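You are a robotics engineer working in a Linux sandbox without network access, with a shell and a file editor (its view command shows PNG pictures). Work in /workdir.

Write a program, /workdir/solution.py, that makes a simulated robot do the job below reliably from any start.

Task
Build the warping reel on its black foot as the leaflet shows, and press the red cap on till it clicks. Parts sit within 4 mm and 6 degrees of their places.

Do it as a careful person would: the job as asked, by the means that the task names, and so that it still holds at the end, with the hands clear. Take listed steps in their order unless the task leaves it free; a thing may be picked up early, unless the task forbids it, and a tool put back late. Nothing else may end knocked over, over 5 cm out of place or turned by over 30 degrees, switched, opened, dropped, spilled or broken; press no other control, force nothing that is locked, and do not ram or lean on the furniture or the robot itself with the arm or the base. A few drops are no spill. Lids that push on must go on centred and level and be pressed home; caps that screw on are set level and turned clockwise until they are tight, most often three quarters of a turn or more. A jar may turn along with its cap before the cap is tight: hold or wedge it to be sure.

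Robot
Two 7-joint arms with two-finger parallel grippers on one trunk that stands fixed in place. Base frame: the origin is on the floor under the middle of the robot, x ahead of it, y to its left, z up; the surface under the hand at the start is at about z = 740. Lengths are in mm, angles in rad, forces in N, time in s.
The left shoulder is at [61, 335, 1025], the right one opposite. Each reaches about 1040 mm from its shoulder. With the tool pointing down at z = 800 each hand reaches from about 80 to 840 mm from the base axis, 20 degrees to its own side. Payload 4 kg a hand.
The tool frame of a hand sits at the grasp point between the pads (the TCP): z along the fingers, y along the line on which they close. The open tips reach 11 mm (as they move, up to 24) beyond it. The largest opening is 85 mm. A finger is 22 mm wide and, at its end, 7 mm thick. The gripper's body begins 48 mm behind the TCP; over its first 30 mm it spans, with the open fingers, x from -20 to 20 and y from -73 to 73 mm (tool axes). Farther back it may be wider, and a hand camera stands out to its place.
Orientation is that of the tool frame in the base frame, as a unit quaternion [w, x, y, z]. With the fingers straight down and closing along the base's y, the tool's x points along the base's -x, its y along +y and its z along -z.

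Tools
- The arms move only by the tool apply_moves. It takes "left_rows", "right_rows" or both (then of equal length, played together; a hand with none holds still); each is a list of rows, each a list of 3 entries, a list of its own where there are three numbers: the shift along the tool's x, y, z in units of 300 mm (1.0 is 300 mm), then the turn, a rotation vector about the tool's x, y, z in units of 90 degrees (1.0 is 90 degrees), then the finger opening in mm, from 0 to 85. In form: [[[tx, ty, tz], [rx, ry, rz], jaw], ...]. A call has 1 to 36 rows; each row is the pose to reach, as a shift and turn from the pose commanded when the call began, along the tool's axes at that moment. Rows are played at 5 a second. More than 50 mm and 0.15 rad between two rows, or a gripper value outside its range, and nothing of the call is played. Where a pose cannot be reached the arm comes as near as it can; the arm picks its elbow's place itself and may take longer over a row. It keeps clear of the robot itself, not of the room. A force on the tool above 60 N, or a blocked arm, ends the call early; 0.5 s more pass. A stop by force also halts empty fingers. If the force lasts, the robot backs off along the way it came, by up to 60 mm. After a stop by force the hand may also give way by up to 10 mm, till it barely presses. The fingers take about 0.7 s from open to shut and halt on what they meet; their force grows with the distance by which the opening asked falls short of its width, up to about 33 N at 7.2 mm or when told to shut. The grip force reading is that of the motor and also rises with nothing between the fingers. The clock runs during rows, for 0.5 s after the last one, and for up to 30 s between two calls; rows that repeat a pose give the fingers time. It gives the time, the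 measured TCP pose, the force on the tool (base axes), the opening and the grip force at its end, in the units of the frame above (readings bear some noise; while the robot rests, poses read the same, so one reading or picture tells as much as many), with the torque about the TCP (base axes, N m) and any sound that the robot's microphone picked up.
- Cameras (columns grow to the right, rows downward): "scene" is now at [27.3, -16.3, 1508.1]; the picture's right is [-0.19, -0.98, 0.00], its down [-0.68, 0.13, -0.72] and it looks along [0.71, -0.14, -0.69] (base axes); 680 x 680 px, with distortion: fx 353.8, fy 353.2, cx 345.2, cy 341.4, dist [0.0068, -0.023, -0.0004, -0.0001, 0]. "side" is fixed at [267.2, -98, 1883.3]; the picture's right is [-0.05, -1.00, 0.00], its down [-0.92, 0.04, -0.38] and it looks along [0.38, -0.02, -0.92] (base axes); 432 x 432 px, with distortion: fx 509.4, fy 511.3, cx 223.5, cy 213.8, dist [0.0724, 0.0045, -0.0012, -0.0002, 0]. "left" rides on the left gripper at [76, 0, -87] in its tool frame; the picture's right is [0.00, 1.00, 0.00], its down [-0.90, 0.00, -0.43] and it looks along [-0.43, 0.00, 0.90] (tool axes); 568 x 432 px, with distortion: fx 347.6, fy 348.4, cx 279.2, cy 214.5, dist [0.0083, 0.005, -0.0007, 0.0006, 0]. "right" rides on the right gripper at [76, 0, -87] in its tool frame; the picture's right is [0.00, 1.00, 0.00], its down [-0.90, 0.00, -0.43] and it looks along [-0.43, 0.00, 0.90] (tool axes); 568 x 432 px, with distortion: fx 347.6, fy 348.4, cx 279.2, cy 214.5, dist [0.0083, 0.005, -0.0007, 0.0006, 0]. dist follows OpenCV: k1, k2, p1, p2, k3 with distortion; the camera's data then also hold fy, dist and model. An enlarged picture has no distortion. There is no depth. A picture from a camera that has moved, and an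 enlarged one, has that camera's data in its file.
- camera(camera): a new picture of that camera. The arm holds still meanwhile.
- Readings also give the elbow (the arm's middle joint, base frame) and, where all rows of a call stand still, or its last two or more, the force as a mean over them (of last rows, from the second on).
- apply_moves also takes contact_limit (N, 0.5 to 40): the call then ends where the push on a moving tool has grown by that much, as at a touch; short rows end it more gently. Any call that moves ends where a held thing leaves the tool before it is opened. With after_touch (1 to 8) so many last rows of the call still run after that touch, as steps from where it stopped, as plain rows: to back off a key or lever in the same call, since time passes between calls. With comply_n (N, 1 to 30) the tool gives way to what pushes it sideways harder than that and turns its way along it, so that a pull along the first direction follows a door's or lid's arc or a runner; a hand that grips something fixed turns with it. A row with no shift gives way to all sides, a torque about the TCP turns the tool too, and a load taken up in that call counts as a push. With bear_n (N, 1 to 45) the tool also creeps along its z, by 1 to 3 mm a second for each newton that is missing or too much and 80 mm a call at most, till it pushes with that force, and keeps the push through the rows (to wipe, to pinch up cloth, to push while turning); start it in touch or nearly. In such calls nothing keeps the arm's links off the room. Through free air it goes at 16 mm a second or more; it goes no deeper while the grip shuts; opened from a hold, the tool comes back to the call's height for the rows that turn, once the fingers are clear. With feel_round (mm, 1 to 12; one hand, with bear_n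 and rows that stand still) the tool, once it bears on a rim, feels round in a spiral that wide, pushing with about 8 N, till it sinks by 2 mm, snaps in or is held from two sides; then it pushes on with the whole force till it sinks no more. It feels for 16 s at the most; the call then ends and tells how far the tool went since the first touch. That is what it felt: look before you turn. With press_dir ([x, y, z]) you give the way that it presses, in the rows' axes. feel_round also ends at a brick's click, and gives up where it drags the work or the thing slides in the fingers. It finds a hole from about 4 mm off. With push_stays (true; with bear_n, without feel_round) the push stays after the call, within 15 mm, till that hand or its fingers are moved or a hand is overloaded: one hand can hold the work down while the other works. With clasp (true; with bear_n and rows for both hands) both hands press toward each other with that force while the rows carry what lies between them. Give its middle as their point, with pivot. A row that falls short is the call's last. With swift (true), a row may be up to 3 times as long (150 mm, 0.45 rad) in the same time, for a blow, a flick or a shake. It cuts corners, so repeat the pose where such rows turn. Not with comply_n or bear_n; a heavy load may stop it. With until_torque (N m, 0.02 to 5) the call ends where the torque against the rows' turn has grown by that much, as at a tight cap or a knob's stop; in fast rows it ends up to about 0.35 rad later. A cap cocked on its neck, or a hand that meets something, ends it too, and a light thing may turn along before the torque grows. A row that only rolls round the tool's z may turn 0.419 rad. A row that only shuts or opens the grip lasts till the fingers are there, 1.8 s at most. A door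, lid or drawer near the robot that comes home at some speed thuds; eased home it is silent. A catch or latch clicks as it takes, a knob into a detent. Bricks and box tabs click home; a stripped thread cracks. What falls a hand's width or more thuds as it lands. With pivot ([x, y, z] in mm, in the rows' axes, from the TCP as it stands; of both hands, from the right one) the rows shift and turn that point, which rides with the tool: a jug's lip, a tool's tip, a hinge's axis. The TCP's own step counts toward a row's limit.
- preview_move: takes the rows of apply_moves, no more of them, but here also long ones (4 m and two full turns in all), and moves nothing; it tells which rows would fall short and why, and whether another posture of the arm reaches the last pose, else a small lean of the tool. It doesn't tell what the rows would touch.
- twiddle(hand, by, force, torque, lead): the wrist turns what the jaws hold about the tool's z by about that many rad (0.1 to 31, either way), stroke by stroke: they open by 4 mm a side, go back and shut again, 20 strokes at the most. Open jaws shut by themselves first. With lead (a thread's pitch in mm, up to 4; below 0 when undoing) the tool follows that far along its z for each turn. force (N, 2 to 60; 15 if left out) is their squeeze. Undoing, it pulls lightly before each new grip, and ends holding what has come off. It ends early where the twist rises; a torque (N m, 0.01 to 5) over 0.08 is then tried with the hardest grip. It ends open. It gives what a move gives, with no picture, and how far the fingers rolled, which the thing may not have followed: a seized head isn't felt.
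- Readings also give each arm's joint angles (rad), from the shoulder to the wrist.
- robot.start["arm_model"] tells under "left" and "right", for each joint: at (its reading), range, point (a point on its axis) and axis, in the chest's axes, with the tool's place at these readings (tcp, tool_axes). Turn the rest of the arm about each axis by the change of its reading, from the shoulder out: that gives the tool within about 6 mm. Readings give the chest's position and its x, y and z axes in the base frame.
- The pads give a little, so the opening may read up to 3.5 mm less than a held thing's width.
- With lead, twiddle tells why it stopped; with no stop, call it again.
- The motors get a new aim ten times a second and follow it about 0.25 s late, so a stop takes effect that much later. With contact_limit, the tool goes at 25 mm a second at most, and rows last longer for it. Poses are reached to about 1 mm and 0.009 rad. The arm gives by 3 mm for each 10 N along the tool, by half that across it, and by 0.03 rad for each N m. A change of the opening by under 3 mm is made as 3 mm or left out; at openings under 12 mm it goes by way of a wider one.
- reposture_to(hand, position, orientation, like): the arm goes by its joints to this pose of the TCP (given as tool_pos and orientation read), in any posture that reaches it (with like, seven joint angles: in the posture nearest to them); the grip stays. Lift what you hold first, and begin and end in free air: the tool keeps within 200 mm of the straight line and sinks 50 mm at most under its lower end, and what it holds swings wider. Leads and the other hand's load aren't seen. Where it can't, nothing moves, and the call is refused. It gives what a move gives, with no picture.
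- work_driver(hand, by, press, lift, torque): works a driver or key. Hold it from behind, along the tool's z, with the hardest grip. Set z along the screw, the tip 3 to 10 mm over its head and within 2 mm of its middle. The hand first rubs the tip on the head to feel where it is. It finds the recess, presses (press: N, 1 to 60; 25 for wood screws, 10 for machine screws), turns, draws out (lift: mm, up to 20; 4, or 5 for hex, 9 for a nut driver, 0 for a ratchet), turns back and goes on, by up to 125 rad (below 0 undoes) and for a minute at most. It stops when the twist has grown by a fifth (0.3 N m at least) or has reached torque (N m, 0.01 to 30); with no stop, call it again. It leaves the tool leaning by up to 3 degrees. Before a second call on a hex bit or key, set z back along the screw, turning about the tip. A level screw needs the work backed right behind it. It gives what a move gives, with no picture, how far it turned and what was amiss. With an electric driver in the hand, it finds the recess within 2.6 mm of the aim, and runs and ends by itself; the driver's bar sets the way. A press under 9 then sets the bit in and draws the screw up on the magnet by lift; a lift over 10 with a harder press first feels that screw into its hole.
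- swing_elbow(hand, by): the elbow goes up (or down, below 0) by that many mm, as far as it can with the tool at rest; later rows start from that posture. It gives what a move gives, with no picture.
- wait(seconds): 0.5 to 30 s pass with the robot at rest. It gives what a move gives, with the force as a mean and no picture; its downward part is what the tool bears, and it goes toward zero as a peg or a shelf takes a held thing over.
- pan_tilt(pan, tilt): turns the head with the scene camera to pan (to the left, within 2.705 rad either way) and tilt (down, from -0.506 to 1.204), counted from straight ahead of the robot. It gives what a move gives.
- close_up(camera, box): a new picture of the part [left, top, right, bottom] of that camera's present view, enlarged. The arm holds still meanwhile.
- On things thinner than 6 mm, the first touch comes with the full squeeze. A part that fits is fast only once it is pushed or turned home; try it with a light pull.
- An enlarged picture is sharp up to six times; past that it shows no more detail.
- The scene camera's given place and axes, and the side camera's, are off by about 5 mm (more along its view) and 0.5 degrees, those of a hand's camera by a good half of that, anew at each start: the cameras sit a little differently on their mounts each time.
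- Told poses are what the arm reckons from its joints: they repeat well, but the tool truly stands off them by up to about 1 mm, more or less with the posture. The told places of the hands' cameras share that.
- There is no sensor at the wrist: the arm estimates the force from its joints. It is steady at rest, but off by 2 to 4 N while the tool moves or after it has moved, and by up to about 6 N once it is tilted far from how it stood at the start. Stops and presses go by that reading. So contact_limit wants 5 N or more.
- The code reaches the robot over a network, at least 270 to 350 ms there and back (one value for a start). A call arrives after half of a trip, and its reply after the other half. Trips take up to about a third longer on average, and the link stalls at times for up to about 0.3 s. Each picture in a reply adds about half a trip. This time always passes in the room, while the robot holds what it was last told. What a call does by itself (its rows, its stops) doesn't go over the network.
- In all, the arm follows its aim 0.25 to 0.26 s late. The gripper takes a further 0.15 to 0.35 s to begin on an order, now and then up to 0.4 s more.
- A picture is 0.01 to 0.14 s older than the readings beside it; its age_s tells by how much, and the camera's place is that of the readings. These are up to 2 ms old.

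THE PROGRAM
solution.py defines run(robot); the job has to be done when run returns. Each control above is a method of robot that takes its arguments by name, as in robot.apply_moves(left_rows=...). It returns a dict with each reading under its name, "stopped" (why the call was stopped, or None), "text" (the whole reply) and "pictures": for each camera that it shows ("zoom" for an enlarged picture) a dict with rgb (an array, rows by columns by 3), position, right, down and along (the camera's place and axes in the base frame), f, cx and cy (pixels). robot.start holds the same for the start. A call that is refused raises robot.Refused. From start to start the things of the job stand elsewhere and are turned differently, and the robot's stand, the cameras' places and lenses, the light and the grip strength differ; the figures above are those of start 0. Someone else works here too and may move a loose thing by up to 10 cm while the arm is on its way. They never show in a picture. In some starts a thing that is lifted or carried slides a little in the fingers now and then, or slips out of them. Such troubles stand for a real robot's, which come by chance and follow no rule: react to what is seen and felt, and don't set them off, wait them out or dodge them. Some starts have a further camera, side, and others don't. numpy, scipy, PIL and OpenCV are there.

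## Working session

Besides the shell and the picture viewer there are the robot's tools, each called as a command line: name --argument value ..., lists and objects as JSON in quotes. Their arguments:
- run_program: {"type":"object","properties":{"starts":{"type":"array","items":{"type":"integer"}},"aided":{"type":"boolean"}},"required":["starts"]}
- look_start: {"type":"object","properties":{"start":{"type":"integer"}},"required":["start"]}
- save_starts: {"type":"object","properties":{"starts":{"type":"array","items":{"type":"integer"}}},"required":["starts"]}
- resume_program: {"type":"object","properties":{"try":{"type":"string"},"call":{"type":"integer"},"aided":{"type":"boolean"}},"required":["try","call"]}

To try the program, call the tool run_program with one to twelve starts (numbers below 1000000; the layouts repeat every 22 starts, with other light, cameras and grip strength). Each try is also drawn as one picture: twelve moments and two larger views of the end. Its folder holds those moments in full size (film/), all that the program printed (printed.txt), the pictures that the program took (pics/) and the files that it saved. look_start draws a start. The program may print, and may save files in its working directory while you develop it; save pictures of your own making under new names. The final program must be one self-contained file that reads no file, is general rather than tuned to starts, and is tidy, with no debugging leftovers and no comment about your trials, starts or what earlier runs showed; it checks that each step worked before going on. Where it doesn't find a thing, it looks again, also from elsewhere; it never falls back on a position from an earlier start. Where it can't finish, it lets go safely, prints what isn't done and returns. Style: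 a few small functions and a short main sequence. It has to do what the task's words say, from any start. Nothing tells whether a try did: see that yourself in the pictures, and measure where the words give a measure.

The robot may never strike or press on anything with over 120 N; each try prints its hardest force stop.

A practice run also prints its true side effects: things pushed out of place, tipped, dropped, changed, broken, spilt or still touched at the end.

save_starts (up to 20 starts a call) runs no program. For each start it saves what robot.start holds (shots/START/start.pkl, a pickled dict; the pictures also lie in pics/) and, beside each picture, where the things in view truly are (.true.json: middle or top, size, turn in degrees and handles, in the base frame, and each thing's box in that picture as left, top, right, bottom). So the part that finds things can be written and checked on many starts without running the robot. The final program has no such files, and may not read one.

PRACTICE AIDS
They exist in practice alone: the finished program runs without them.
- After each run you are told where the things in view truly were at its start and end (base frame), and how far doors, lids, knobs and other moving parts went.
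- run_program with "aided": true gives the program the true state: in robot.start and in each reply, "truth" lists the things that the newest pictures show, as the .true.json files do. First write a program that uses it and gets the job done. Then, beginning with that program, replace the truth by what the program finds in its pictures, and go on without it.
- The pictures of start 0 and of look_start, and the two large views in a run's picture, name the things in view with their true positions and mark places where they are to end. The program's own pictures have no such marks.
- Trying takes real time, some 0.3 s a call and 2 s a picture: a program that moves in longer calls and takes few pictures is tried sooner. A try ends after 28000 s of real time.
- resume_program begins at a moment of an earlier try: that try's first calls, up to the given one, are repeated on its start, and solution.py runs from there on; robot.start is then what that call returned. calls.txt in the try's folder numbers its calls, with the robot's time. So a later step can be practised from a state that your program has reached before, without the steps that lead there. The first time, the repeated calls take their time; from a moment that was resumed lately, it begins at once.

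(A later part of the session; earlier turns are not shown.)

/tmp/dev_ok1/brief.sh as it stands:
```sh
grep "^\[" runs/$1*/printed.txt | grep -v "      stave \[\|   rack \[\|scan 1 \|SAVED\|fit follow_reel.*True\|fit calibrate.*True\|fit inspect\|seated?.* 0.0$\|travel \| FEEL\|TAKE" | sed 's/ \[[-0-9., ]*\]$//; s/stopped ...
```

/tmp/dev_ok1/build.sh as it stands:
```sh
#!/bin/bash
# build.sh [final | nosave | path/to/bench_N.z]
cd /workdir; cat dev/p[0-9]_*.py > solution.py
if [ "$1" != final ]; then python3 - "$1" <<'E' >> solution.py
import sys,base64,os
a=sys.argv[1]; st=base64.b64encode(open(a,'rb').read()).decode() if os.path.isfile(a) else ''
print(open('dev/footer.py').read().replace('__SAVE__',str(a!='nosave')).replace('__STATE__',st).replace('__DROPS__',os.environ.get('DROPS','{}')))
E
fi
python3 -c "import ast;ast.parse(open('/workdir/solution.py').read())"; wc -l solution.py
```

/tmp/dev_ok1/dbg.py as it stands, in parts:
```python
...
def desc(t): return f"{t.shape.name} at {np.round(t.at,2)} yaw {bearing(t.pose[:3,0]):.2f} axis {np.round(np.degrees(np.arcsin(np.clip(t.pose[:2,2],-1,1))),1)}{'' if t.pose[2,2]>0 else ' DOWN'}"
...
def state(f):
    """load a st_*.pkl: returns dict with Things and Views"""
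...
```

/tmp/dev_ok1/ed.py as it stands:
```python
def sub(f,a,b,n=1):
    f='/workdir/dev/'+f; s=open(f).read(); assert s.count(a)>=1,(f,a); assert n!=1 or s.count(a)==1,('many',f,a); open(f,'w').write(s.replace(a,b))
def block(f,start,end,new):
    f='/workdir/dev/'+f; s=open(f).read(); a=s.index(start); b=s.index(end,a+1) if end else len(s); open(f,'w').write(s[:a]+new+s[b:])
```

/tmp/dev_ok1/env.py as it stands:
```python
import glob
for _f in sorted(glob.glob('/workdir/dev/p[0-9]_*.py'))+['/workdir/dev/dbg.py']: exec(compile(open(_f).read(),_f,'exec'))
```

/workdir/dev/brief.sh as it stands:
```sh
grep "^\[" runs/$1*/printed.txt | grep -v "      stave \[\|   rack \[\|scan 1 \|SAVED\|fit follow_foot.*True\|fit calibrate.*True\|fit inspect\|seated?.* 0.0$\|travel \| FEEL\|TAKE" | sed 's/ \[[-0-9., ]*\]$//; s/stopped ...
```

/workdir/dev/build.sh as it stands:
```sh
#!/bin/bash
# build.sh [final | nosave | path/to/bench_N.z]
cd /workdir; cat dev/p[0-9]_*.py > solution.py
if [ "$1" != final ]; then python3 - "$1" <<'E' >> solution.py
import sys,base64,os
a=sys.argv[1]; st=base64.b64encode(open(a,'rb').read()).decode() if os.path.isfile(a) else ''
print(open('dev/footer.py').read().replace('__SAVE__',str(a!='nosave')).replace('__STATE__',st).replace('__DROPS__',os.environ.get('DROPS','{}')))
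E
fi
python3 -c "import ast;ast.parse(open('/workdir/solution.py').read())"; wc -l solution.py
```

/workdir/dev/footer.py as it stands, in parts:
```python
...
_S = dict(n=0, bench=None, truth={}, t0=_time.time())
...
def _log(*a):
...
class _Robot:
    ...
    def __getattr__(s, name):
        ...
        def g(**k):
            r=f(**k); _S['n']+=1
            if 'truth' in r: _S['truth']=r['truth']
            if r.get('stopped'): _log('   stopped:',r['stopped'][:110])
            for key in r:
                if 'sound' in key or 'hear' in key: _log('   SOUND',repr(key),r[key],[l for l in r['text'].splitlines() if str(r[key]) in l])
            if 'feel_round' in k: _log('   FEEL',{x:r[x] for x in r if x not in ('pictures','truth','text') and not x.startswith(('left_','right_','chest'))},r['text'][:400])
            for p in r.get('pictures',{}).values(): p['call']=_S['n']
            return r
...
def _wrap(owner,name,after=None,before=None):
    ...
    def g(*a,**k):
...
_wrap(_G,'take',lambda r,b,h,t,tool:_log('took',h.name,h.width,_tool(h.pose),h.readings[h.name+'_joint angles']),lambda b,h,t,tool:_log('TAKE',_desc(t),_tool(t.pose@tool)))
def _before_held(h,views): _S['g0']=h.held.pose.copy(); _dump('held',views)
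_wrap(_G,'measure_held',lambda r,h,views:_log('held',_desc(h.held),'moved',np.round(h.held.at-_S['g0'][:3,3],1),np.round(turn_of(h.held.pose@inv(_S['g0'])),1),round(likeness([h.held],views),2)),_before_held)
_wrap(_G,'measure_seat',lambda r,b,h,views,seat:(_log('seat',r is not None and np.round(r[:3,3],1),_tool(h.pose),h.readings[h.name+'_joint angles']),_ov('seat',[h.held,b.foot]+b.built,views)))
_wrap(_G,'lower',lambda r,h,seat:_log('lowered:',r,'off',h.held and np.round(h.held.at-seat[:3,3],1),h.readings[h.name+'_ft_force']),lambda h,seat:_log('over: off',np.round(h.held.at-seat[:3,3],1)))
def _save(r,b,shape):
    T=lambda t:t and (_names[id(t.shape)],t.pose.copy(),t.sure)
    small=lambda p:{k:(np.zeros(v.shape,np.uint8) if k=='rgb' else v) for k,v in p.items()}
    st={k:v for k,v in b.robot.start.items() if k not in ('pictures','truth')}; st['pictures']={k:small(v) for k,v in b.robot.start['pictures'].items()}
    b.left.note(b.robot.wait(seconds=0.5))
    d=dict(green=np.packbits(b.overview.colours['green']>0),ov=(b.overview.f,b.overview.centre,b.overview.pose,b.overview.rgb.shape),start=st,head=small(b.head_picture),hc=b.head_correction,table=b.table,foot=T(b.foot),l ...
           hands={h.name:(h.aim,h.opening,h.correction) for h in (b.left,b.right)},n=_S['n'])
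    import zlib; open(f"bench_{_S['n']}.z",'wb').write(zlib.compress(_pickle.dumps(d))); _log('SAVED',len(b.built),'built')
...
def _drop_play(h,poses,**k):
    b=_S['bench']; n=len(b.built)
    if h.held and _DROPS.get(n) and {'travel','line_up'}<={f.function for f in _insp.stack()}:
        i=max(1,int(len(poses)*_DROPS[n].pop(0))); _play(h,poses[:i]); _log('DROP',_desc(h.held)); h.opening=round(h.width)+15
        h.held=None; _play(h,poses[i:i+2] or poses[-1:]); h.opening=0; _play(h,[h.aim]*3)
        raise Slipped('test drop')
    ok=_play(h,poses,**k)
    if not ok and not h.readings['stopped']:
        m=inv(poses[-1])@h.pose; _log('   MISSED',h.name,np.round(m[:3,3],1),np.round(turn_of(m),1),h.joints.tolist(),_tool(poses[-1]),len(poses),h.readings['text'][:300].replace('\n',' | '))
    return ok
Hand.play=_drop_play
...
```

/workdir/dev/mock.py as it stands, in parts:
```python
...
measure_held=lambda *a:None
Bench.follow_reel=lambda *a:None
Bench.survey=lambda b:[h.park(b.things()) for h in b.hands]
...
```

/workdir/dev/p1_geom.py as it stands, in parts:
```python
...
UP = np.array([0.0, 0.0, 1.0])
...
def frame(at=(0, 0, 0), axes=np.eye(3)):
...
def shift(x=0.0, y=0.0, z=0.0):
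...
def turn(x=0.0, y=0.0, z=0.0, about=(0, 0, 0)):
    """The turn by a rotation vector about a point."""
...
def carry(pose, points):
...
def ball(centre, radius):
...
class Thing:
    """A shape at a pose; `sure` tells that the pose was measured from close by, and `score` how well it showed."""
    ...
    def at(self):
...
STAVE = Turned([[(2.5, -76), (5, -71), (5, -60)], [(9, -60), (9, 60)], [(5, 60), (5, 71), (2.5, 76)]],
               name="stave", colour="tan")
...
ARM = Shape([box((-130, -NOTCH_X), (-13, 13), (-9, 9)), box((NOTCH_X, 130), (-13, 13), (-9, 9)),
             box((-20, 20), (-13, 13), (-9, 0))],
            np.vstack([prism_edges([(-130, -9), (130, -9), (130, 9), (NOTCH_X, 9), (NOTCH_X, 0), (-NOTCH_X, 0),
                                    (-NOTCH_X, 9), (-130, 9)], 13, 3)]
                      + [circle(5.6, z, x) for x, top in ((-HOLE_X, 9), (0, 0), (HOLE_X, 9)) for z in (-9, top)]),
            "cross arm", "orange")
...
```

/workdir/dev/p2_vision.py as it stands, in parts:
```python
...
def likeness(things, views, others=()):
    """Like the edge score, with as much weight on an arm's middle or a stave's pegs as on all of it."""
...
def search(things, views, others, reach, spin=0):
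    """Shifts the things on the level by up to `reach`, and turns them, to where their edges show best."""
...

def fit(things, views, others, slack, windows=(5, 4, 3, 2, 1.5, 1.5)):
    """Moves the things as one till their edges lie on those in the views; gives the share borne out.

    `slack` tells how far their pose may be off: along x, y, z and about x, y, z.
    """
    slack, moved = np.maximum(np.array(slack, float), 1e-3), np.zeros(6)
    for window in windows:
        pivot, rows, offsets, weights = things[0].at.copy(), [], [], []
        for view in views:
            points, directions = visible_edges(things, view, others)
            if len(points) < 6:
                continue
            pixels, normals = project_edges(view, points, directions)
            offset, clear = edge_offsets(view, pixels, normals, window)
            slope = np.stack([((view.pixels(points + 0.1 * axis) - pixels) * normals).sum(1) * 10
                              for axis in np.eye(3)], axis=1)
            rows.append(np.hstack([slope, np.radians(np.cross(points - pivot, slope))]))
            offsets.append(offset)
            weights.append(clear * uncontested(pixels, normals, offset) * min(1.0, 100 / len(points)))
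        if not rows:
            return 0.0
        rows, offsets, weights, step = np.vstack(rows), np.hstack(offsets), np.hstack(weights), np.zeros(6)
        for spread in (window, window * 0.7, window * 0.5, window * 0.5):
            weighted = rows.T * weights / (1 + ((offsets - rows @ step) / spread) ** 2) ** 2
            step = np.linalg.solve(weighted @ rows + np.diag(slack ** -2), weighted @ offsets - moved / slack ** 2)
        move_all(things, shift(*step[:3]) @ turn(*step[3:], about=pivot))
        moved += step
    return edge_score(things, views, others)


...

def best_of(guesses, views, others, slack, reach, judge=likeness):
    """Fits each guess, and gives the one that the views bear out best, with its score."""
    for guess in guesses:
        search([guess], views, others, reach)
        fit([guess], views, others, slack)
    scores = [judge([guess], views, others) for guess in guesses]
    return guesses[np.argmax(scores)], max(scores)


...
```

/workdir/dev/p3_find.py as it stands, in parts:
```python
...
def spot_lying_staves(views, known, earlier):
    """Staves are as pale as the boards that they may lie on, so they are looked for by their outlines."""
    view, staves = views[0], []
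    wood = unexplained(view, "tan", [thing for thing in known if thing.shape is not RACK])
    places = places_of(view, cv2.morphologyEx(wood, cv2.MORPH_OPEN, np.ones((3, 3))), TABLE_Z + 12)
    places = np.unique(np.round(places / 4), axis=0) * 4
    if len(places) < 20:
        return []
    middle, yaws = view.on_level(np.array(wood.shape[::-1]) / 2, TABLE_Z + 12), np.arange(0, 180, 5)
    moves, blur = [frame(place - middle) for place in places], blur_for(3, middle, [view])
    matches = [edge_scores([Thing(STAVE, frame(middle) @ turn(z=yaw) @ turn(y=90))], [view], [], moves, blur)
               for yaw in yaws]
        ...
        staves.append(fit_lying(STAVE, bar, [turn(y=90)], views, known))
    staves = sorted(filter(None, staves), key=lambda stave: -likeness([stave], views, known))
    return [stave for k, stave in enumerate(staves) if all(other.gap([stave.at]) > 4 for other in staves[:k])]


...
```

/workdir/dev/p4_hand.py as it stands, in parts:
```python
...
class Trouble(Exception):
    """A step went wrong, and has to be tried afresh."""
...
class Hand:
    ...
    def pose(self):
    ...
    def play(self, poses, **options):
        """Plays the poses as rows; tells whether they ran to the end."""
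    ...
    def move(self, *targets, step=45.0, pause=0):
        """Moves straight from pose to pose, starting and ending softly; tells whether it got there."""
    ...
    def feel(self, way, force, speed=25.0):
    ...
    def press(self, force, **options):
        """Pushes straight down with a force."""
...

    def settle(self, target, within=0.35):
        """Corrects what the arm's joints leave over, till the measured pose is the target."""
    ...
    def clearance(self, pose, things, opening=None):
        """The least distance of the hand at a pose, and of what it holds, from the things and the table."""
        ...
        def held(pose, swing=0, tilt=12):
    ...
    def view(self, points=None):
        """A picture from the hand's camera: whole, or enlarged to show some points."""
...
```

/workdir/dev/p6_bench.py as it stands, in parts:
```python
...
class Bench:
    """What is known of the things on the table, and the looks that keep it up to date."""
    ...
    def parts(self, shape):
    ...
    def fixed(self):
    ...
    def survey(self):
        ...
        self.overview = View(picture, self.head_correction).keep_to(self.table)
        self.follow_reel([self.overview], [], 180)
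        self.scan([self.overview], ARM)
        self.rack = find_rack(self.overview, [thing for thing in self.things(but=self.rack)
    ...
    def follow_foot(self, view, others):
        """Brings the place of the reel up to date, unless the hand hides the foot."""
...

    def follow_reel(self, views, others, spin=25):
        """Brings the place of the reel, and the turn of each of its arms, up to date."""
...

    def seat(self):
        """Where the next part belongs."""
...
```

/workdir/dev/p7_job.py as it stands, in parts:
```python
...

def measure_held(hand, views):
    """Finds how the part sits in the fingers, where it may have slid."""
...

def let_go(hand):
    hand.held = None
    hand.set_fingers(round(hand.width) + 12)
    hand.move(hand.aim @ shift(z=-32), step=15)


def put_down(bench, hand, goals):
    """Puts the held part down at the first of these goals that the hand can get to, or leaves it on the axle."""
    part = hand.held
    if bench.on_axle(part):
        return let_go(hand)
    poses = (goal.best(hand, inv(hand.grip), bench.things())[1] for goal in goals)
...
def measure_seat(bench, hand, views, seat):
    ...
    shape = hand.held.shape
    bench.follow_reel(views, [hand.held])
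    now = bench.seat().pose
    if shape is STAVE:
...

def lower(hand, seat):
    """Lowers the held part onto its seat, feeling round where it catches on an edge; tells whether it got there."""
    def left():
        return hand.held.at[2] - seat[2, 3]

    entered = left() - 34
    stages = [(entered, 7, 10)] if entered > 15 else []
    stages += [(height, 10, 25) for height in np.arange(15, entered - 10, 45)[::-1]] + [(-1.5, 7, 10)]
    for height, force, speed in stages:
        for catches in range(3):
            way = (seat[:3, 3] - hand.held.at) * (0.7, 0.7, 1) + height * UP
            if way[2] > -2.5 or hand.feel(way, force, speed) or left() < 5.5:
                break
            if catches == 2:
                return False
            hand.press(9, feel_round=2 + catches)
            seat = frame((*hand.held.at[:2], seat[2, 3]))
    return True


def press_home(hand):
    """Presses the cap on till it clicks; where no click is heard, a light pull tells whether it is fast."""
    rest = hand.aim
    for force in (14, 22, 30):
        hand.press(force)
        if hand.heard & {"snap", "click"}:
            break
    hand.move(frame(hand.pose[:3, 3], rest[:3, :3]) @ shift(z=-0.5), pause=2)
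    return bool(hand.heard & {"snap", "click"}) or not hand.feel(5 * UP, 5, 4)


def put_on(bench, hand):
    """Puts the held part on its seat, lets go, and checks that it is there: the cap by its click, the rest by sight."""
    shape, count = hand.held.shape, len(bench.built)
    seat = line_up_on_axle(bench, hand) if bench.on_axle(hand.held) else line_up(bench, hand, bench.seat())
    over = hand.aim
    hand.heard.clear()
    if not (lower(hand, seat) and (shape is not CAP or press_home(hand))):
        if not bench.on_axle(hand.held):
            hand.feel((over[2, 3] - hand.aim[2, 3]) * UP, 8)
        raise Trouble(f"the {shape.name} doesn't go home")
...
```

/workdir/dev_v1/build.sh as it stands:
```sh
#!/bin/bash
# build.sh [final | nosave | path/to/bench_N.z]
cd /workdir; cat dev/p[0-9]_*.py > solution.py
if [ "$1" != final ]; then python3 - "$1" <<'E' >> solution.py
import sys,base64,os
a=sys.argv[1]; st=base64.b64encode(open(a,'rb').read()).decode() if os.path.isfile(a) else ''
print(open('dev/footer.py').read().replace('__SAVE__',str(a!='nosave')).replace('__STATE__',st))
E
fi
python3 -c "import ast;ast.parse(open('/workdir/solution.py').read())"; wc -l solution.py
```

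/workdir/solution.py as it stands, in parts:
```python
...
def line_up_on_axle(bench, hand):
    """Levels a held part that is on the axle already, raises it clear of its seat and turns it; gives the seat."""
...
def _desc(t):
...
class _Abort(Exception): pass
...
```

View /tmp/m.png

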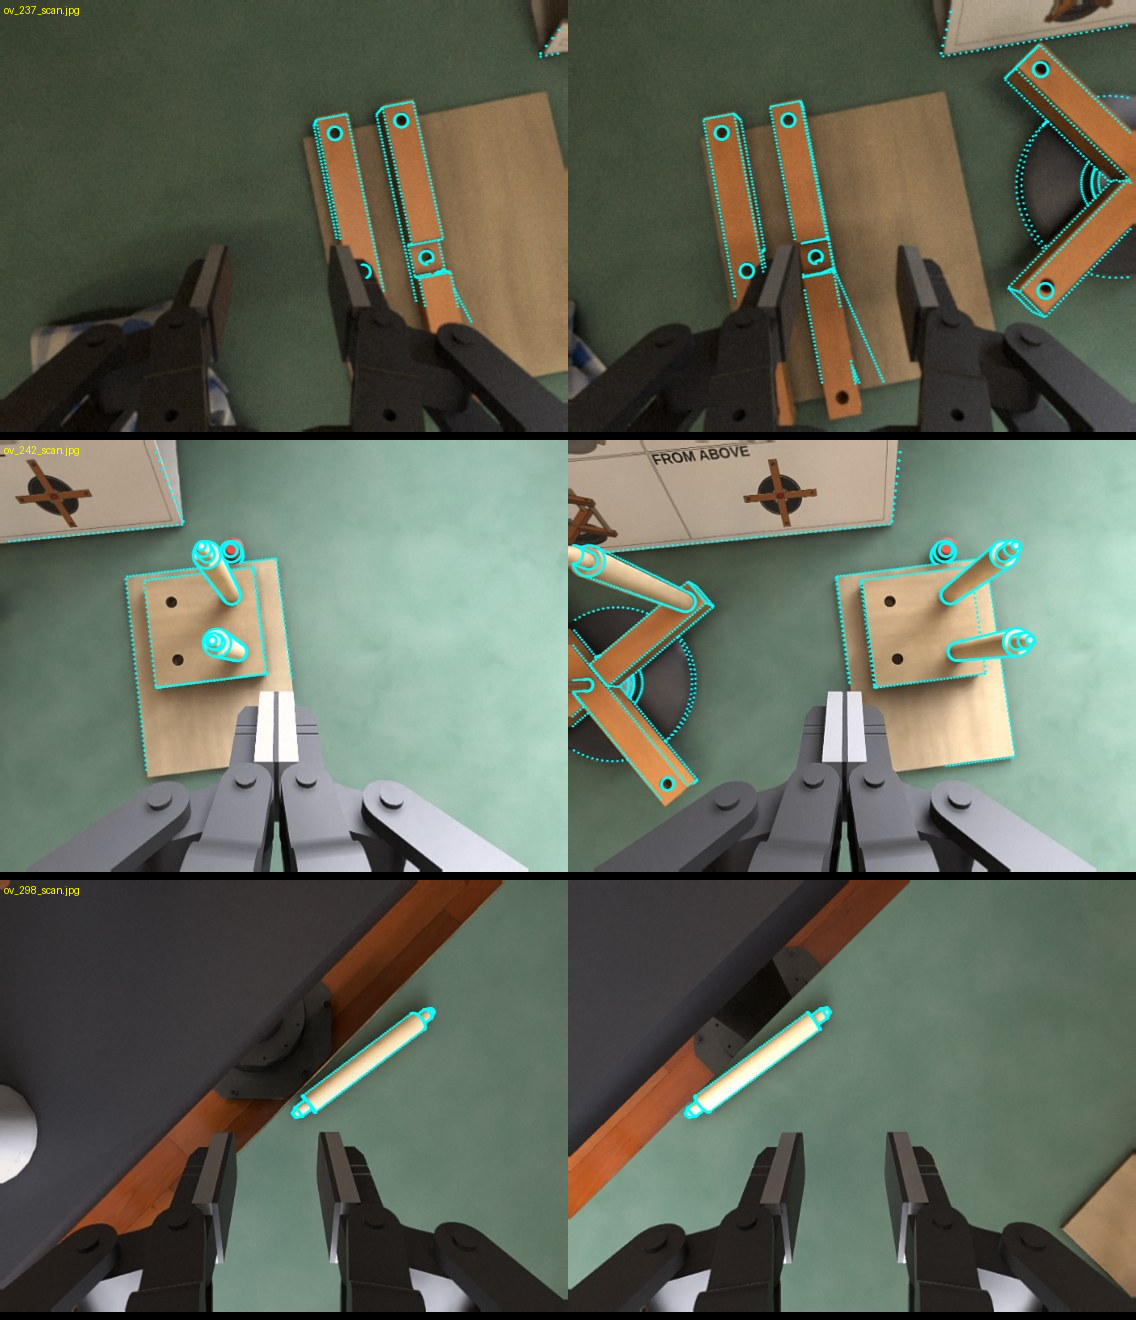

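```bash
cd /workdir/dev; python3 - <<'E'
from ed import *
sub('p3_find.py','''    staves = sorted(filter(None, staves), key=lambda stave: -likeness([stave], views, known))
''','''    staves = [stave for stave in staves if stave and stave.clearance(known) > -4]
    staves.sort(key=lambda stave: -likeness([stave], views, known))
''')
sub('p4_hand.py','''    def settle(self''','''    def wriggle(self, depth, radius=2.0):
        """Goes down on a narrow helix, so that edges which lie on each other find their gap without force."""
        steps = [turn(z=45 * k) @ shift(radius * min(k / 3, 1, (34 - k) / 3), 0, -depth * k / 34) for k in range(1, 35)]
        return self.play([frame(step[:3, 3]) @ self.aim for step in steps], contact_limit=16)

    def settle(self''')
block('p6_bench.py','    def follow_reel','    def seat(self)','''    def follow_arms(self, views, others, spin=25):
        """Brings the turn of each arm of the reel up to date."""
        arms, staves = self.parts(ARM), self.parts(STAVE)
        if arms:
            search(arms + staves, views[:1], others + [self.foot], 0, spin)
        for side in range(min(len(arms), 2)):
            group = arms[side::2] + staves[2 * side:2 * side + 2]
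            rest = [part for part in (self.foot, *self.built) if part not in group]
            fit(group, views, others + rest, (0, 0, 0, 0, 0, 2))

''')
sub('p6_bench.py','        self.follow_reel([self.overview], [], 180)\n','        self.follow_foot(self.overview, [])\n        self.follow_arms([self.overview], [], 180)\n')
sub('p7_job.py','    bench.follow_reel(views, [hand.held])\n','    bench.follow_foot(views[0], [hand.held])\n    bench.follow_arms(views, [hand.held])\n')
sub('p7_job.py','''    part = hand.held
    measure_held(hand, [hand.view(), hand.view(ball(part.at, 32))])
''','''    part, views = hand.held, [hand.view(), hand.view(ball(hand.held.at, 32))]
    measure_held(hand, views)
    bench.follow_arms(views, [part])
''')
block('p7_job.py','def lower(hand','def put_on','''def lower(hand, seat):
    """Lowers the held part onto its seat; tells whether it got there.

    Where the part catches on an edge, the hand feels round for the hole. An arm would tilt in the fingers
    under that push, so it is wriggled into the other arm's notch instead.
    """
    def left():
        return hand.held.at[2] - seat[2, 3]

    def down_to(height, force, speed):
        way = (seat[:3, 3] - hand.held.at) * (0.7, 0.7, 1) + height * UP
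        return way[2] > -2.5 or hand.feel(way, force, speed) or left() < 5.5

    is_arm, entered = hand.held.shape is ARM, left() - 34
    stages = [(entered, 7, 10)] if entered > 21 else []
    stages += [(height, 10, 25) for height in np.arange(21, entered - 10, 50)[::-1]]
    for height, force, speed in stages + [(12, 7, 10)] * is_arm + [(-1.5, 7, 10)]:
        if is_arm and height < 0 and seat[2, 2] < 0:
            hand.wriggle(left() - 5)
        for catches in range(3):
            if down_to(height, force, speed):
                break
            if catches == 2 or (is_arm and left() < 22):
                return False
            hand.press(9, feel_round=2 + catches)
            seat = frame((*hand.held.at[:2], seat[2, 3]), seat[:3, :3])
    return True


def press_home(hand):
    """Presses the cap on till it clicks; where no click is heard, a light pull tells whether it is fast."""
    for force in (14, 22, 30):
        hand.press(force)
        if hand.heard & {"snap", "click"}:
            break
    hand.press(2)
    return bool(hand.heard & {"snap", "click"}) or not hand.feel(6 * UP, 6, 4)


''')
sub('p7_job.py','''    hand.move(hand.aim @ shift(z=-32), step=15)
''','''    hand.move(hand.aim @ shift(z=-32), step=15)
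    hand.aim = frame(hand.pose[:3, 3], hand.aim[:3, :3])
''')
sub('footer.py',"    if not ok and not h.readings['stopped']:","    if 'bear_n' in k or k.get('contact_limit')==16: _log('   PRESS',k,np.round(poses[-1][:3,3],1),np.round(h.pose[:3,3],1),h.readings[h.name+'_ft_force'],h.readings.get('the '+h.name+' tool went since the first touch'))\n    elif not ok and not h.readings['stopped']:")
sub('footer.py',",h.readings['text'][:300].replace('\\n',' | '))",")")
sub('footer.py',"            if 'feel_round' in k: _log('   FEEL',{x:r[x] for x in r if x not in ('pictures','truth','text') and not x.startswith(('left_','right_','chest'))},r['text'][:400])\n","")
sub('footer.py',"def _save(r,b,shape):","_wrap(_G,'let_go',lambda r,h:_log('   let go',np.round(h.pose[:3,3]-(_S['lg']@shift(z=-32))[:3,3],1)) if norm(h.pose[:3,3]-(_S['lg']@shift(z=-32))[:3,3])>2.5 else 0,lambda h:_S.update(lg=h.pose))\ndef _save(r,b,shape):")
sub('mock.py',"Bench.follow_reel=lambda *a:None","Bench.follow_foot=Bench.follow_arms=lambda *a:None")
E
cd ..; dev/build.sh runs/020_start5/bench_121.z; timeout 300 python3 dev/mock.py 5 | tail -1
```

```text
1919 solution.py
   built 10 yaw -65 robot s 450 cpu 18
```

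```bash
cd /workdir; dev/build.sh runs/020_start5/bench_121.z; cat >> solution.py <<'E'
_lower=lower
def lower(hand, seat):
    ok=_lower(hand,seat)
    for dx,dy,dz in [(1.2,0,0),(0,1.2,0),(-1.2,0,1.5),(0,-1.2,-1.5),(1,1,0),(-1,-1,2),(1,-1,-2),(-1,1,0)]:
        measure_held(hand,[hand.view(),hand.view(ball(hand.held.at,32))])
        s=line_up_on_axle(_S['bench'],hand)
        _log('EXP',dx,dy,dz,_desc(_S['bench'].built[1]))
        s=shift(dx,dy)@s@turn(z=dz)
        hand.move(frame((*s[:2,3],hand.held.at[2]),s[:3,:3])@inv(hand.grip))
        _lower(hand,s)
    measure_held(hand,[hand.view(),hand.view(ball(hand.held.at,32))])
    raise _Abort()
E
```

```text
1919 solution.py
```

resume_program --try "020_start5" --call 121 --aided true

```text
start 5: the program ran to its end; ended at 491 s after 106 calls; force stops 0; side effects: wr arm1 is still touched; picture: runs/021_start5/film.png
truly, at the start (base frame, mm): reel foot middle [671.0, -93.0, 841.0], turned -18.0 degrees; cross arm middle [660.0, 56.0, 755.0], turned 0.0 degrees; cross arm middle [660.0, 112.0, 755.0], turned 0.0 degrees; cross arm middle [660.0, 168.0, 755.0], turned 0.0 degrees; cross arm middle [660.0, 224.0, 755.0], turned 0.0 degrees; reel stave middle [660.0, -380.0, 824.0], turned -90.0 degrees; reel stave middle [660.0, -440.0, 824.0], turned -90.0 degrees; reel stave middle [718.0, -380.0, 824.0], turned -90.0 degrees; reel stave middle [718.0, -440.0, 824.0], turned -90.0 degrees; white bearing ring middle [541.0, -351.0, 749.0], turned -60.0 degrees; red end cap middle [768.0, -447.0, 749.0], turned 110.0 degrees; arm board middle [660.0, 140.0, 743.0], turned -90.0 degrees
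truly, at the end (base frame, mm): reel foot middle [671.0, -93.0, 841.0], turned -18.0 degrees; cross arm middle [672.0, -93.0, 783.0], turned -59.0 degrees; cross arm middle [672.0, -94.0, 794.0], turned 30.0 degrees; cross arm middle [660.0, 168.0, 755.0], turned 0.0 degrees; cross arm middle [660.0, 224.0, 755.0], turned 0.0 degrees; reel stave middle [660.0, -380.0, 824.0], turned -90.0 degrees; reel stave middle [660.0, -440.0, 824.0], turned -90.0 degrees; reel stave middle [718.0, -380.0, 824.0], turned -90.0 degrees; reel stave middle [718.0, -440.0, 824.0], turned -90.0 degrees; white bearing ring middle [672.0, -93.0, 770.0], turned 46.0 degrees; red end cap middle [768.0, -447.0, 749.0], turned 110.0 degrees; arm board middle [660.0, 140.0, 743.0], turned -90.0 degrees; warping reel leaflet middle [904.0, -188.0, 873.0], turned -91.0 degrees; stave rack middle [650.0, -410.0, 752.0], turned -90.0 degrees
 784.8] yaw 29.8 lean [1.1, 1.6] DOWN moved [-0.1  0.3  0.9] [ 0.9 -1.2  0.4] 0.65
[442s #191] held cross arm [671.6, -93.7, 784.7] yaw 29.9 lean [1.6, 1.8] DOWN moved [ 0.1  0.  -0.1] [ 0.2 -0.5  0.1] 0.65
[449s #194] EXP 1 1 0 cross arm [672.4, -93.7, 783.0] yaw -61.2 lean [-0.0, 0.0]
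[450s #195] over: off [-1.7 -1.2 18.8]
[450s #196]    stopped: stopped in row 4 (left hand): the force on the tool changed by as much as was asked; the commanded pose now li
[451s #196] lowered: False off [-1.4 -1.  17.4] [-2.0, 2.3, -1.4]
[451s #198] held cross arm [672.2, -93.5, 800.9] yaw 29.2 lean [0.3, 0.7] DOWN moved [-0.1  0.1  0.5] [ 0.3 -0.5  0.3] 0.65
[451s #200] held cross arm [672.4, -93.4, 798.7] yaw 29.1 lean [-0.9, 0.2] DOWN moved [ 0.2  0.1 -2.3] [-0.5  1.2 -0.1] 0.64
[458s #203] EXP -1 -1 2 cross arm [672.4, -93.7, 783.0] yaw -59.8 lean [-0.0, 0.0]
[459s #204] over: off [ 0.5  1.3 19.4]
[459s #205]    stopped: stopped in row 4 (left hand): the force on the tool changed by as much as was asked; the commanded pose now li
[461s #205] lowered: False off [ 1.1  1.3 15.1] [-1.0, 2.2, 2.0]
[461s #207] held cross arm [672.3, -93.4, 800.8] yaw 28.4 lean [1.1, 0.9] DOWN moved [-0.6 -0.   2.7] [ 0.4 -1.  -0.1] 0.66
[461s #209] held cross arm [672.3, -93.3, 800.9] yaw 28.4 lean [1.6, 1.2] DOWN moved [0.1 0.  0.1] [ 0.2 -0.6 -0. ] 0.67
[468s #212] EXP 1 -1 -2 cross arm [672.4, -93.7, 783.0] yaw -60.9 lean [-0.0, 0.0]
[469s #213] over: off [-1.7  1.2 18.3]
[469s #214]    stopped: stopped in row 4 (left hand): the force on the tool changed by as much as was asked; the commanded pose now li
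[471s #214] lowered: False off [-1.2  0.7 16.9] [-2.7, 3.8, 0.4]
[471s #216] held cross arm [672.3, -93.5, 801.0] yaw 32.3 lean [0.9, 1.2] DOWN moved [-0.2  0.4  1.1] [ 0.6 -0.9  0.6] 0.66
[471s #218] held cross arm [672.2, -93.6, 801.0] yaw 32.2 lean [0.3, 0.8] DOWN moved [-0.1 -0.1 -0.1] [-0.4  0.6 -0.1] 0.66
[477s #221] EXP -1 1 0 cross arm [672.4, -93.7, 783.0] yaw -60.7 lean [-0.0, 0.0]
[478s #222] over: off [ 0.2 -0.8 18.1]
[488s #224]    PRESS {'contact_limit': 16} [ 626.2 -115.7  805.1] [ 627.  -117.3  811.4] [-4.5, 1.5, 9.4] None
[488s #225]    stopped: stopped in row 6 (left hand): the force on the tool changed by as much as was asked; the commanded pose now li
[490s #225] lowered: False off [ 1.  -1.1  6.1] [0.6, 0.9, 3.1]
[490s #227] held cross arm [672.6, -93.5, 795.0] yaw 29.9 lean [6.3, 4.0] DOWN moved [-0.1  0.2  5.9] [ 3.4 -5.7  0.5] 0.7
[490s #227] END wall 826 cpu 18
```

```bash
cd /workdir; bash dev/brief.sh 021 | cut -c1-170 | head -80; grep "over: off\|lowered" runs/021*/printed.txt | head -8
```

```text
[315s #123]    fit take cross arm [660.8, 111.1, 755.4] yaw 0.0 lean [0.2, -1.1] DOWN True 0.91
[326s #129] took left 25.9 at [607.9, 110.6, 818.2] head -0 tilt 35
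[336s #132] held cross arm [656.3, -68.2, 961.8] yaw 29.7 lean [-2.7, -0.2] DOWN moved [-0.4 -0.  -0.4] [-0.3  2.6  0.4] 0.91
[336s #132]    fit measure_seat x [672.1, -93.4, 740.1] yaw 0.0 lean [-0.0, 0.0] True 0.65
[336s #132] seat [672.1 -93.4 783. ] at [610.5, -94.2, 980.8] head 29 tilt 35
[345s #138] over: off [ 1.000e-01 -2.000e-01  1.761e+02]
[366s #144]    PRESS {'contact_limit': 16} [ 627.  -119.6  807.8] [ 625.7 -119.8  805.2] [-0.8, 0.9, 0.6] None
[368s #145] lowered: True off [-0.1 -0.4  1.4]
[368s #147] held cross arm [672.5, -92.7, 783.0] yaw 29.4 lean [0.4, 5.3] DOWN moved [ 0.4  1.1 -1.4] [ 5.2 -0.   0.1] 0.68
[368s #149] held cross arm [672.1, -92.9, 785.1] yaw 29.3 lean [1.4, 5.9] DOWN moved [-0.4 -0.2  2.1] [ 0.6 -1.  -0.1] 0.7
[376s #152] EXP 1.2 0 0 cross arm [672.4, -93.7, 783.0] yaw -60.5 lean
[377s #153] over: off
[386s #155]    PRESS {'contact_limit': 16} [ 628.8 -119.   808.1] [ 626.1 -118.   805.9] [-3.2, 3.0, 3.0] None
[388s #156] lowered: True off [-1.5  0.4  0.5]
[388s #158] held cross arm [672.3, -93.1, 784.6] yaw 30.2 lean [0.7, 0.8] DOWN moved [-0.1  0.1  1.2] [ 0.3 -0.7  0.3] 0.63
[388s #160] held cross arm [672.4, -93.1, 784.7] yaw 30.2 lean [0.8, 0.8] DOWN moved [ 0.1 -0.   0. ] [ 0.  -0.1 -0. ] 0.63
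[395s #163] EXP 0 1.2 0 cross arm [672.4, -93.7, 783.0] yaw -60.1 lean
[396s #164] over: off
[404s #165]    PRESS {'contact_limit': 16} [ 626.5 -117.4  810.2] [ 625.2 -117.5  807.5] [1.5, -0.7, -0.1] None
[405s #166] lowered: True off [-0.5 -0.2  2.2]
[405s #168] held cross arm [671.9, -93.1, 785.6] yaw 29.2 lean [0.4, 0.1] DOWN moved [-0.3 -0.5  0.4] [-0.2  0.2 -0.5] 0.61
[405s #170] held cross arm [672.3, -92.8, 783.6] yaw 29.1 lean [0.1, 0.4] DOWN moved [ 0.4  0.3 -2. ] [ 0.2  0.2 -0.1] 0.62
[413s #173] EXP -1.2 0 1.5 cross arm [672.4, -93.7, 783.0] yaw -60.9 lean
[414s #174] over: off
[423s #176]    PRESS {'contact_limit': 16} [ 624.4 -117.5  806.1] [ 624.3 -117.1  803.8] [4.9, 1.1, 3.3] None
[423s #176] lowered: True off [ 0.1 -0.   0.8]
[423s #178] held cross arm [671.7, -93.7, 785.1] yaw 27.7 lean [1.1, 0.8] DOWN moved [ 0.1 -0.1  1.3] [ 0.3 -0.8  0.2] 0.66
[423s #180] held cross arm [671.5, -93.8, 785.0] yaw 27.7 lean [0.6, 0.4] DOWN moved [-0.2 -0.1 -0.1] [-0.4  0.6 -0. ] 0.66
[430s #183] EXP 0 -1.2 -1.5 cross arm [672.4, -93.7, 783.0] yaw -62.4 lean
[431s #184] over: off
[440s #186]    PRESS {'contact_limit': 16} [ 627.2 -120.1  808.2] [ 625.2 -118.7  809.4] [-1.4, 3.9, 7.0] None
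[440s #187]    stopped: row 4 (left hand) force
[442s #187] lowered: True off [-1.1  0.8  0.8]
[442s #189] held cross arm [671.6, -93.7, 784.8] yaw 29.8 lean [1.1, 1.6] DOWN moved [-0.1  0.3  0.9] [ 0.9 -1.2  0.4] 0.65
[442s #191] held cross arm [671.6, -93.7, 784.7] yaw 29.9 lean [1.6, 1.8] DOWN moved [ 0.1  0.  -0.1] [ 0.2 -0.5  0.1] 0.65
[449s #194] EXP 1 1 0 cross arm [672.4, -93.7, 783.0] yaw -61.2 lean
[450s #195] over: off
[450s #196]    stopped: row 4 (left hand) force
[451s #196] lowered: False off [-1.4 -1.  17.4]
[451s #198] held cross arm [672.2, -93.5, 800.9] yaw 29.2 lean [0.3, 0.7] DOWN moved [-0.1  0.1  0.5] [ 0.3 -0.5  0.3] 0.65
[451s #200] held cross arm [672.4, -93.4, 798.7] yaw 29.1 lean [-0.9, 0.2] DOWN moved [ 0.2  0.1 -2.3] [-0.5  1.2 -0.1] 0.64
[458s #203] EXP -1 -1 2 cross arm [672.4, -93.7, 783.0] yaw -59.8 lean
[459s #204] over: off
[459s #205]    stopped: row 4 (left hand) force
[461s #205] lowered: False off [ 1.1  1.3 15.1]
[461s #207] held cross arm [672.3, -93.4, 800.8] yaw 28.4 lean [1.1, 0.9] DOWN moved [-0.6 -0.   2.7] [ 0.4 -1.  -0.1] 0.66
[461s #209] held cross arm [672.3, -93.3, 800.9] yaw 28.4 lean [1.6, 1.2] DOWN moved [0.1 0.  0.1] [ 0.2 -0.6 -0. ] 0.67
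[468s #212] EXP 1 -1 -2 cross arm [672.4, -93.7, 783.0] yaw -60.9 lean
[469s #213] over: off
[469s #214]    stopped: row 4 (left hand) force
[471s #214] lowered: False off [-1.2  0.7 16.9]
[471s #216] held cross arm [672.3, -93.5, 801.0] yaw 32.3 lean [0.9, 1.2] DOWN moved [-0.2  0.4  1.1] [ 0.6 -0.9  0.6] 0.66
[471s #218] held cross arm [672.2, -93.6, 801.0] yaw 32.2 lean [0.3, 0.8] DOWN moved [-0.1 -0.1 -0.1] [-0.4  0.6 -0.1] 0.66
[477s #221] EXP -1 1 0 cross arm [672.4, -93.7, 783.0] yaw -60.7 lean
[478s #222] over: off
[488s #224]    PRESS {'contact_limit': 16} [ 626.2 -115.7  805.1] [ 627.  -117.3  811.4] [-4.5, 1.5, 9.4] None
[488s #225]    stopped: row 6 (left hand) force
[490s #225] lowered: False off [ 1.  -1.1  6.1]
[490s #227] held cross arm [672.6, -93.5, 795.0] yaw 29.9 lean [6.3, 4.0] DOWN moved [-0.1  0.2  5.9] [ 3.4 -5.7  0.5] 0.7
[490s #227] END wall 826 cpu 18
[345s #138] over: off [ 1.000e-01 -2.000e-01  1.761e+02]
[368s #145] lowered: True off [-0.1 -0.4  1.4] [0.5, -0.8, 4.0]
[377s #153] over: off [-2.   0.7 14.7]
[388s #156] lowered: True off [-1.5  0.4  0.5] [-4.7, 3.4, 5.1]
[396s #164] over: off [-1.4 -0.4 14.2]
[405s #166] lowered: True off [-0.5 -0.2  2.2] [-0.1, -0.9, 5.1]
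[414s #174] over: off [-0.1  0.7 16.9]
[423s #176] lowered: True off [ 0.1 -0.   0.8] [4.9, 1.1, 3.3]
```

```bash
cd /workdir/dev; python3 - <<'E'
from ed import *
block('p7_job.py','def lower(hand','def press_home','''def lower_to(hand, seat, height, force, speed):
    """Lowers the held part to a height over its seat, feeling round for the hole where it catches on an edge."""
    for catches in range(3):
        way = (seat[:3, 3] - hand.held.at) * (0.7, 0.7, 1) + height * UP
        if way[2] > -2.5 or hand.feel(way, force, speed):
            return True
        left = hand.held.at[2] - seat[2, 3]
        if left < (22 if hand.held.shape is ARM else 5.5) or catches == 2:
            break
        hand.press(9, feel_round=2 + catches)
        seat[:2, 3] = hand.held.at[:2]
    return left < 5.5


def lower(hand, seat):
    """Lowers the held part onto its seat, wriggling an arm into the other's notch; tells whether it got there."""
    entered, notch_down = hand.held.at[2] - seat[2, 3] - 34, hand.held.shape is ARM and seat[2, 2] < 0
    stages = [(entered, 7, 10)] if entered > 21 else [(21, 7, 10)] * notch_down
    stages += [(height, 10, 25) for height in np.arange(21, entered, 50)[::-1]]
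    if not all(lower_to(hand, seat, *stage) for stage in stages):
        return False
    for height in (13, 5) if notch_down else ():
        hand.wriggle(hand.held.at[2] - seat[2, 3] - height)
    return lower_to(hand, seat, -1.5, 7, 10)


''')
sub('p7_job.py','notch_down = hand.held.at[2] - seat[2, 3] - 34, hand.held.shape is ARM and seat[2, 2] < 0','notch_down = hand.held.at[2] - seat[2, 3] - 34, hand.held.shape is ARM and bool(seat[2, 2] < 0)')
sub('p4_hand.py','def wriggle(self, depth, radius=2.0)','def wriggle(self, depth, radius=2.4)')
sub('p2_vision.py','''def fit(things, views, others, slack, windows=(5, 4, 3, 2, 1.5, 1.5)):''','''def fit(things, views, others, slack, axes=np.eye(3)):''')
sub('p2_vision.py','''    `slack` tells how far their pose may be off: along x, y, z and about x, y, z.
    """
    slack, moved = np.maximum(np.array(slack, float), 1e-3), np.zeros(6)
    for window in windows:''','''    `slack` tells how far their pose may be off: along the three axes, and about them.
    """
    both, moved = np.kron(np.eye(2), axes), np.zeros(6)
    stiffness = both @ np.diag(np.maximum(slack, 1e-3) ** -2) @ both.T
    for window in (5, 4, 3, 2, 1.5, 1.5):''')
sub('p2_vision.py','np.linalg.solve(weighted @ rows + np.diag(slack ** -2), weighted @ offsets - moved / slack ** 2)','np.linalg.solve(weighted @ rows + stiffness, weighted @ offsets - stiffness @ moved)')
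sub('p2_vision.py','def best_of(guesses, views, others, slack, reach, judge=likeness):','def best_of(guesses, views, others, slack, reach, judge=likeness, axes=np.eye(3)):')
sub('p2_vision.py','''        fit([guess], views, others, slack)
    scores''','''        fit([guess], views, others, slack, axes)
    scores''')
block('p7_job.py','def measure_held','def let_go','''def measure_held(hand, views, others=()):
    """Finds how the part sits in the fingers, where it may have slid. An arm can't roll between the flat pads."""
    shape, pad = hand.held.shape, carry(hand.pose, (0, 0, 12))
    slips = [(0, 0), (-5, 0), (5, 0), (-11, 0), (11, 0), (0, 5), (-5, 5), (5, 5), (0, 11)]
    guesses = [Thing(shape, shift(z=-sunk) @ turn(*angle * hand.pose[:3, 1], about=pad) @ hand.held.pose)
               for angle, sunk in slips]
    slack = (2, 2, 2, 0 if shape is ARM else 3, 3, 2)
    best, score = best_of(guesses, views, others, slack, 6, axes=hand.held.pose[:3, :3])
    if score < 0.45:
        raise Trouble(f"the {shape.name} doesn't show in the fingers")
    hand.held.pose, hand.grip = best.pose, inv(hand.pose) @ best.pose


''')
sub('p7_job.py','''    measure_held(hand, views)
    bench.follow_arms(views, [part])''','''    measure_held(hand, views, bench.fixed())
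    bench.follow_arms(views, [part])''')
sub('footer.py',"def _before_held(h,views):","def _before_held(h,views,o=()):")
sub('footer.py',"lambda r,h,views:_log('held'","lambda r,h,views,o=():_log('held'")
sub('footer.py',"round(likeness([h.held],views),2)),_before_held","round(likeness([h.held],views,o),2)),_before_held")
E
grep -n "fit(" p*.py | grep -v "def \|refit" | cut -c1-160
cat > /tmp/a.py <<'E'
exec(open('/workdir/dev/env.py').read())
import sys
class H: pass
for f in sorted(glob.glob('/workdir/runs/02[01]*/st_*_held.pkl')+glob.glob('/workdir/runs/01[78]*/st_*_held.pkl')):
    d=state(f)
    for n,t in d['held'].items():
        if t and t.shape is ARM:
            h=H(); h.held=t; h.pose=d['hands'][n][0]; g=inv(h.pose)@t.pose
            on=norm((t.at-d['foot'].at)[:2])<8
            # reset the roll
            t.pose=t.pose@turn(x=-np.degrees(np.arcsin(g[1,2]))*-np.sign(g[1,1]))
            g0=inv(h.pose)@t.pose
            measure_held(h,d['views'],d['fixed'] if on else ())
            print(f[14:33],'roll0',round(np.degrees(g0[1,2]),1),desc(t),round(likeness([t],d['views'],d['fixed'] if on else ()),2))
E
python3 /tmp/a.py 2>&1 | head -40
```

```text
p2_vision.py:222:    fit([seen], views, others, slack)
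p2_vision.py:233:        fit([guess], views, others, slack, axes)
p6_bench.py:89:                if fit([foot], [view], [], (5, 5, 5, 1, 1, 0)) > 0.5:
p6_bench.py:186:            fit(group, views, others + rest, (0, 0, 0, 0, 0, 2))
017_start3/st_075_h roll0 -0.0 cross arm at [723.89   5.3  961.16] yaw -75.11 axis [ 0.6 -2.3] 0.9
017_start3/st_097_h roll0 0.0 cross arm at [686.66  28.88 963.45] yaw 15.17 axis [-0.3  0.2] DOWN 0.92
017_start3/st_223_h roll0 0.0 cross arm at [723.64   4.57 962.87] yaw -75.60 axis [ 0.3 -0.1] 0.88
017_start3/st_249_h roll0 0.0 cross arm at [687.17  28.26 962.4 ] yaw 14.54 axis [0.4 0.5] DOWN 0.91
018_start4/st_076_h roll0 0.0 cross arm at [696.75  42.26 962.27] yaw -69.69 axis [ 0.2 -0.2] 0.89
018_start4/st_105_h roll0 0.0 cross arm at [659.98  60.76 962.17] yaw 20.33 axis [-0.6  0. ] DOWN 0.92
018_start4/st_273_h roll0 -0.0 cross arm at [694.41  41.01 964.84] yaw -67.90 axis [-0.1 -0.5] 0.86
018_start4/st_296_h roll0 0.0 cross arm at [655.97  58.43 963.74] yaw 22.40 axis [-0.   0.1] DOWN 0.9
020_start5/st_110_h roll0 -0.0 cross arm at [697.25 -78.72 961.08] yaw -59.79 axis [ 0.1 -0.9] 0.86
020_start5/st_135_h roll0 0.0 cross arm at [656.22 -68.02 961.51] yaw 29.52 axis [-1.5 -0.6] DOWN 0.9
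020_start5/st_151_h roll0 -0.0 cross arm at [672.96 -93.13 794.68] yaw 26.12 axis [10.5  4. ] DOWN 0.86
020_start5/st_178_h roll0 0.0 cross arm at [671.24 -92.61 791.28] yaw 32.15 axis [ 3.  -3.5] DOWN 0.84
020_start5/st_339_h roll0 -0.0 cross arm at [695.89 -76.89 962.54] yaw -56.09 axis [ 0.  -0.3] 0.82
020_start5/st_366_h roll0 0.0 cross arm at [655.66 -69.04 962.6 ] yaw 33.62 axis [-1.1 -0.6] DOWN 0.9
021_start5/st_132_h roll0 0.0 cross arm at [656.32 -68.32 961.81] yaw 29.69 axis [-2.3 -0.9] DOWN 0.91
021_start5/st_147_h roll0 -0.0 cross arm at [672.41 -93.78 784.48] yaw 29.27 axis [2.6 0.5] DOWN 0.79
021_start5/st_149_h roll0 -0.0 cross arm at [672.58 -93.56 784.49] yaw 29.32 axis [3.8 1. ] DOWN 0.8
021_start5/st_158_h roll0 -0.0 cross arm at [673.59 -93.26 782.11] yaw 30.22 axis [ 3.1 -3.9] DOWN 0.75
021_start5/st_160_h roll0 -0.0 cross arm at [673.1  -93.6  781.62] yaw 30.17 axis [ 1. -5.] DOWN 0.77
021_start5/st_168_h roll0 -0.0 cross arm at [672.93 -93.43 782.9 ] yaw 29.10 axis [ 2.3 -4.8] DOWN 0.76
021_start5/st_170_h roll0 -0.0 cross arm at [672.67 -93.58 784.69] yaw 29.11 axis [ 2.7 -4.6] DOWN 0.76
021_start5/st_178_h roll0 -0.0 cross arm at [672.07 -94.37 784.49] yaw 27.71 axis [ 3.1 -4.2] DOWN 0.8
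021_start5/st_180_h roll0 -0.0 cross arm at [672.07 -94.39 784.44] yaw 27.72 axis [ 3.2 -4.2] DOWN 0.8
021_start5/st_189_h roll0 -0.0 cross arm at [671.98 -94.38 784.18] yaw 29.84 axis [ 3.4 -3.4] DOWN 0.77
021_start5/st_191_h roll0 -0.0 cross arm at [671.75 -94.55 782.98] yaw 29.92 axis [ 0.5 -5.1] DOWN 0.78
021_start5/st_198_h roll0 -0.0 cross arm at [672.72 -94.15 800.44] yaw 29.19 axis [ 3.3 -4. ] DOWN 0.77
021_start5/st_200_h roll0 -0.0 cross arm at [672.75 -94.04 800.62] yaw 29.02 axis [ 1.7 -4.8] DOWN 0.77
021_start5/st_207_h roll0 -0.0 cross arm at [672.74 -94.03 800.21] yaw 28.35 axis [ 3.7 -4.1] DOWN 0.78
021_start5/st_209_h roll0 -0.0 cross arm at [672.87 -93.95 800.4 ] yaw 28.36 axis [ 4.5 -3.6] DOWN 0.78
021_start5/st_216_h roll0 -0.0 cross arm at [672.55 -94.23 800.79] yaw 32.13 axis [ 2.8 -4.2] DOWN 0.78
021_start5/st_218_h roll0 -0.0 cross arm at [672.82 -94.19 800.81] yaw 32.20 axis [ 4.5 -3.3] DOWN 0.77
021_start5/st_227_h roll0 -0.0 cross arm at [673.14 -94.2  794.45] yaw 29.94 axis [ 9.4 -1. ] DOWN 0.82
```

```bash
cd /workdir; dev/build.sh; timeout 300 python3 dev/mock.py 7 | tail -1
```

```text
1918 solution.py
   built 10 yaw 105 robot s 467 cpu 24
```

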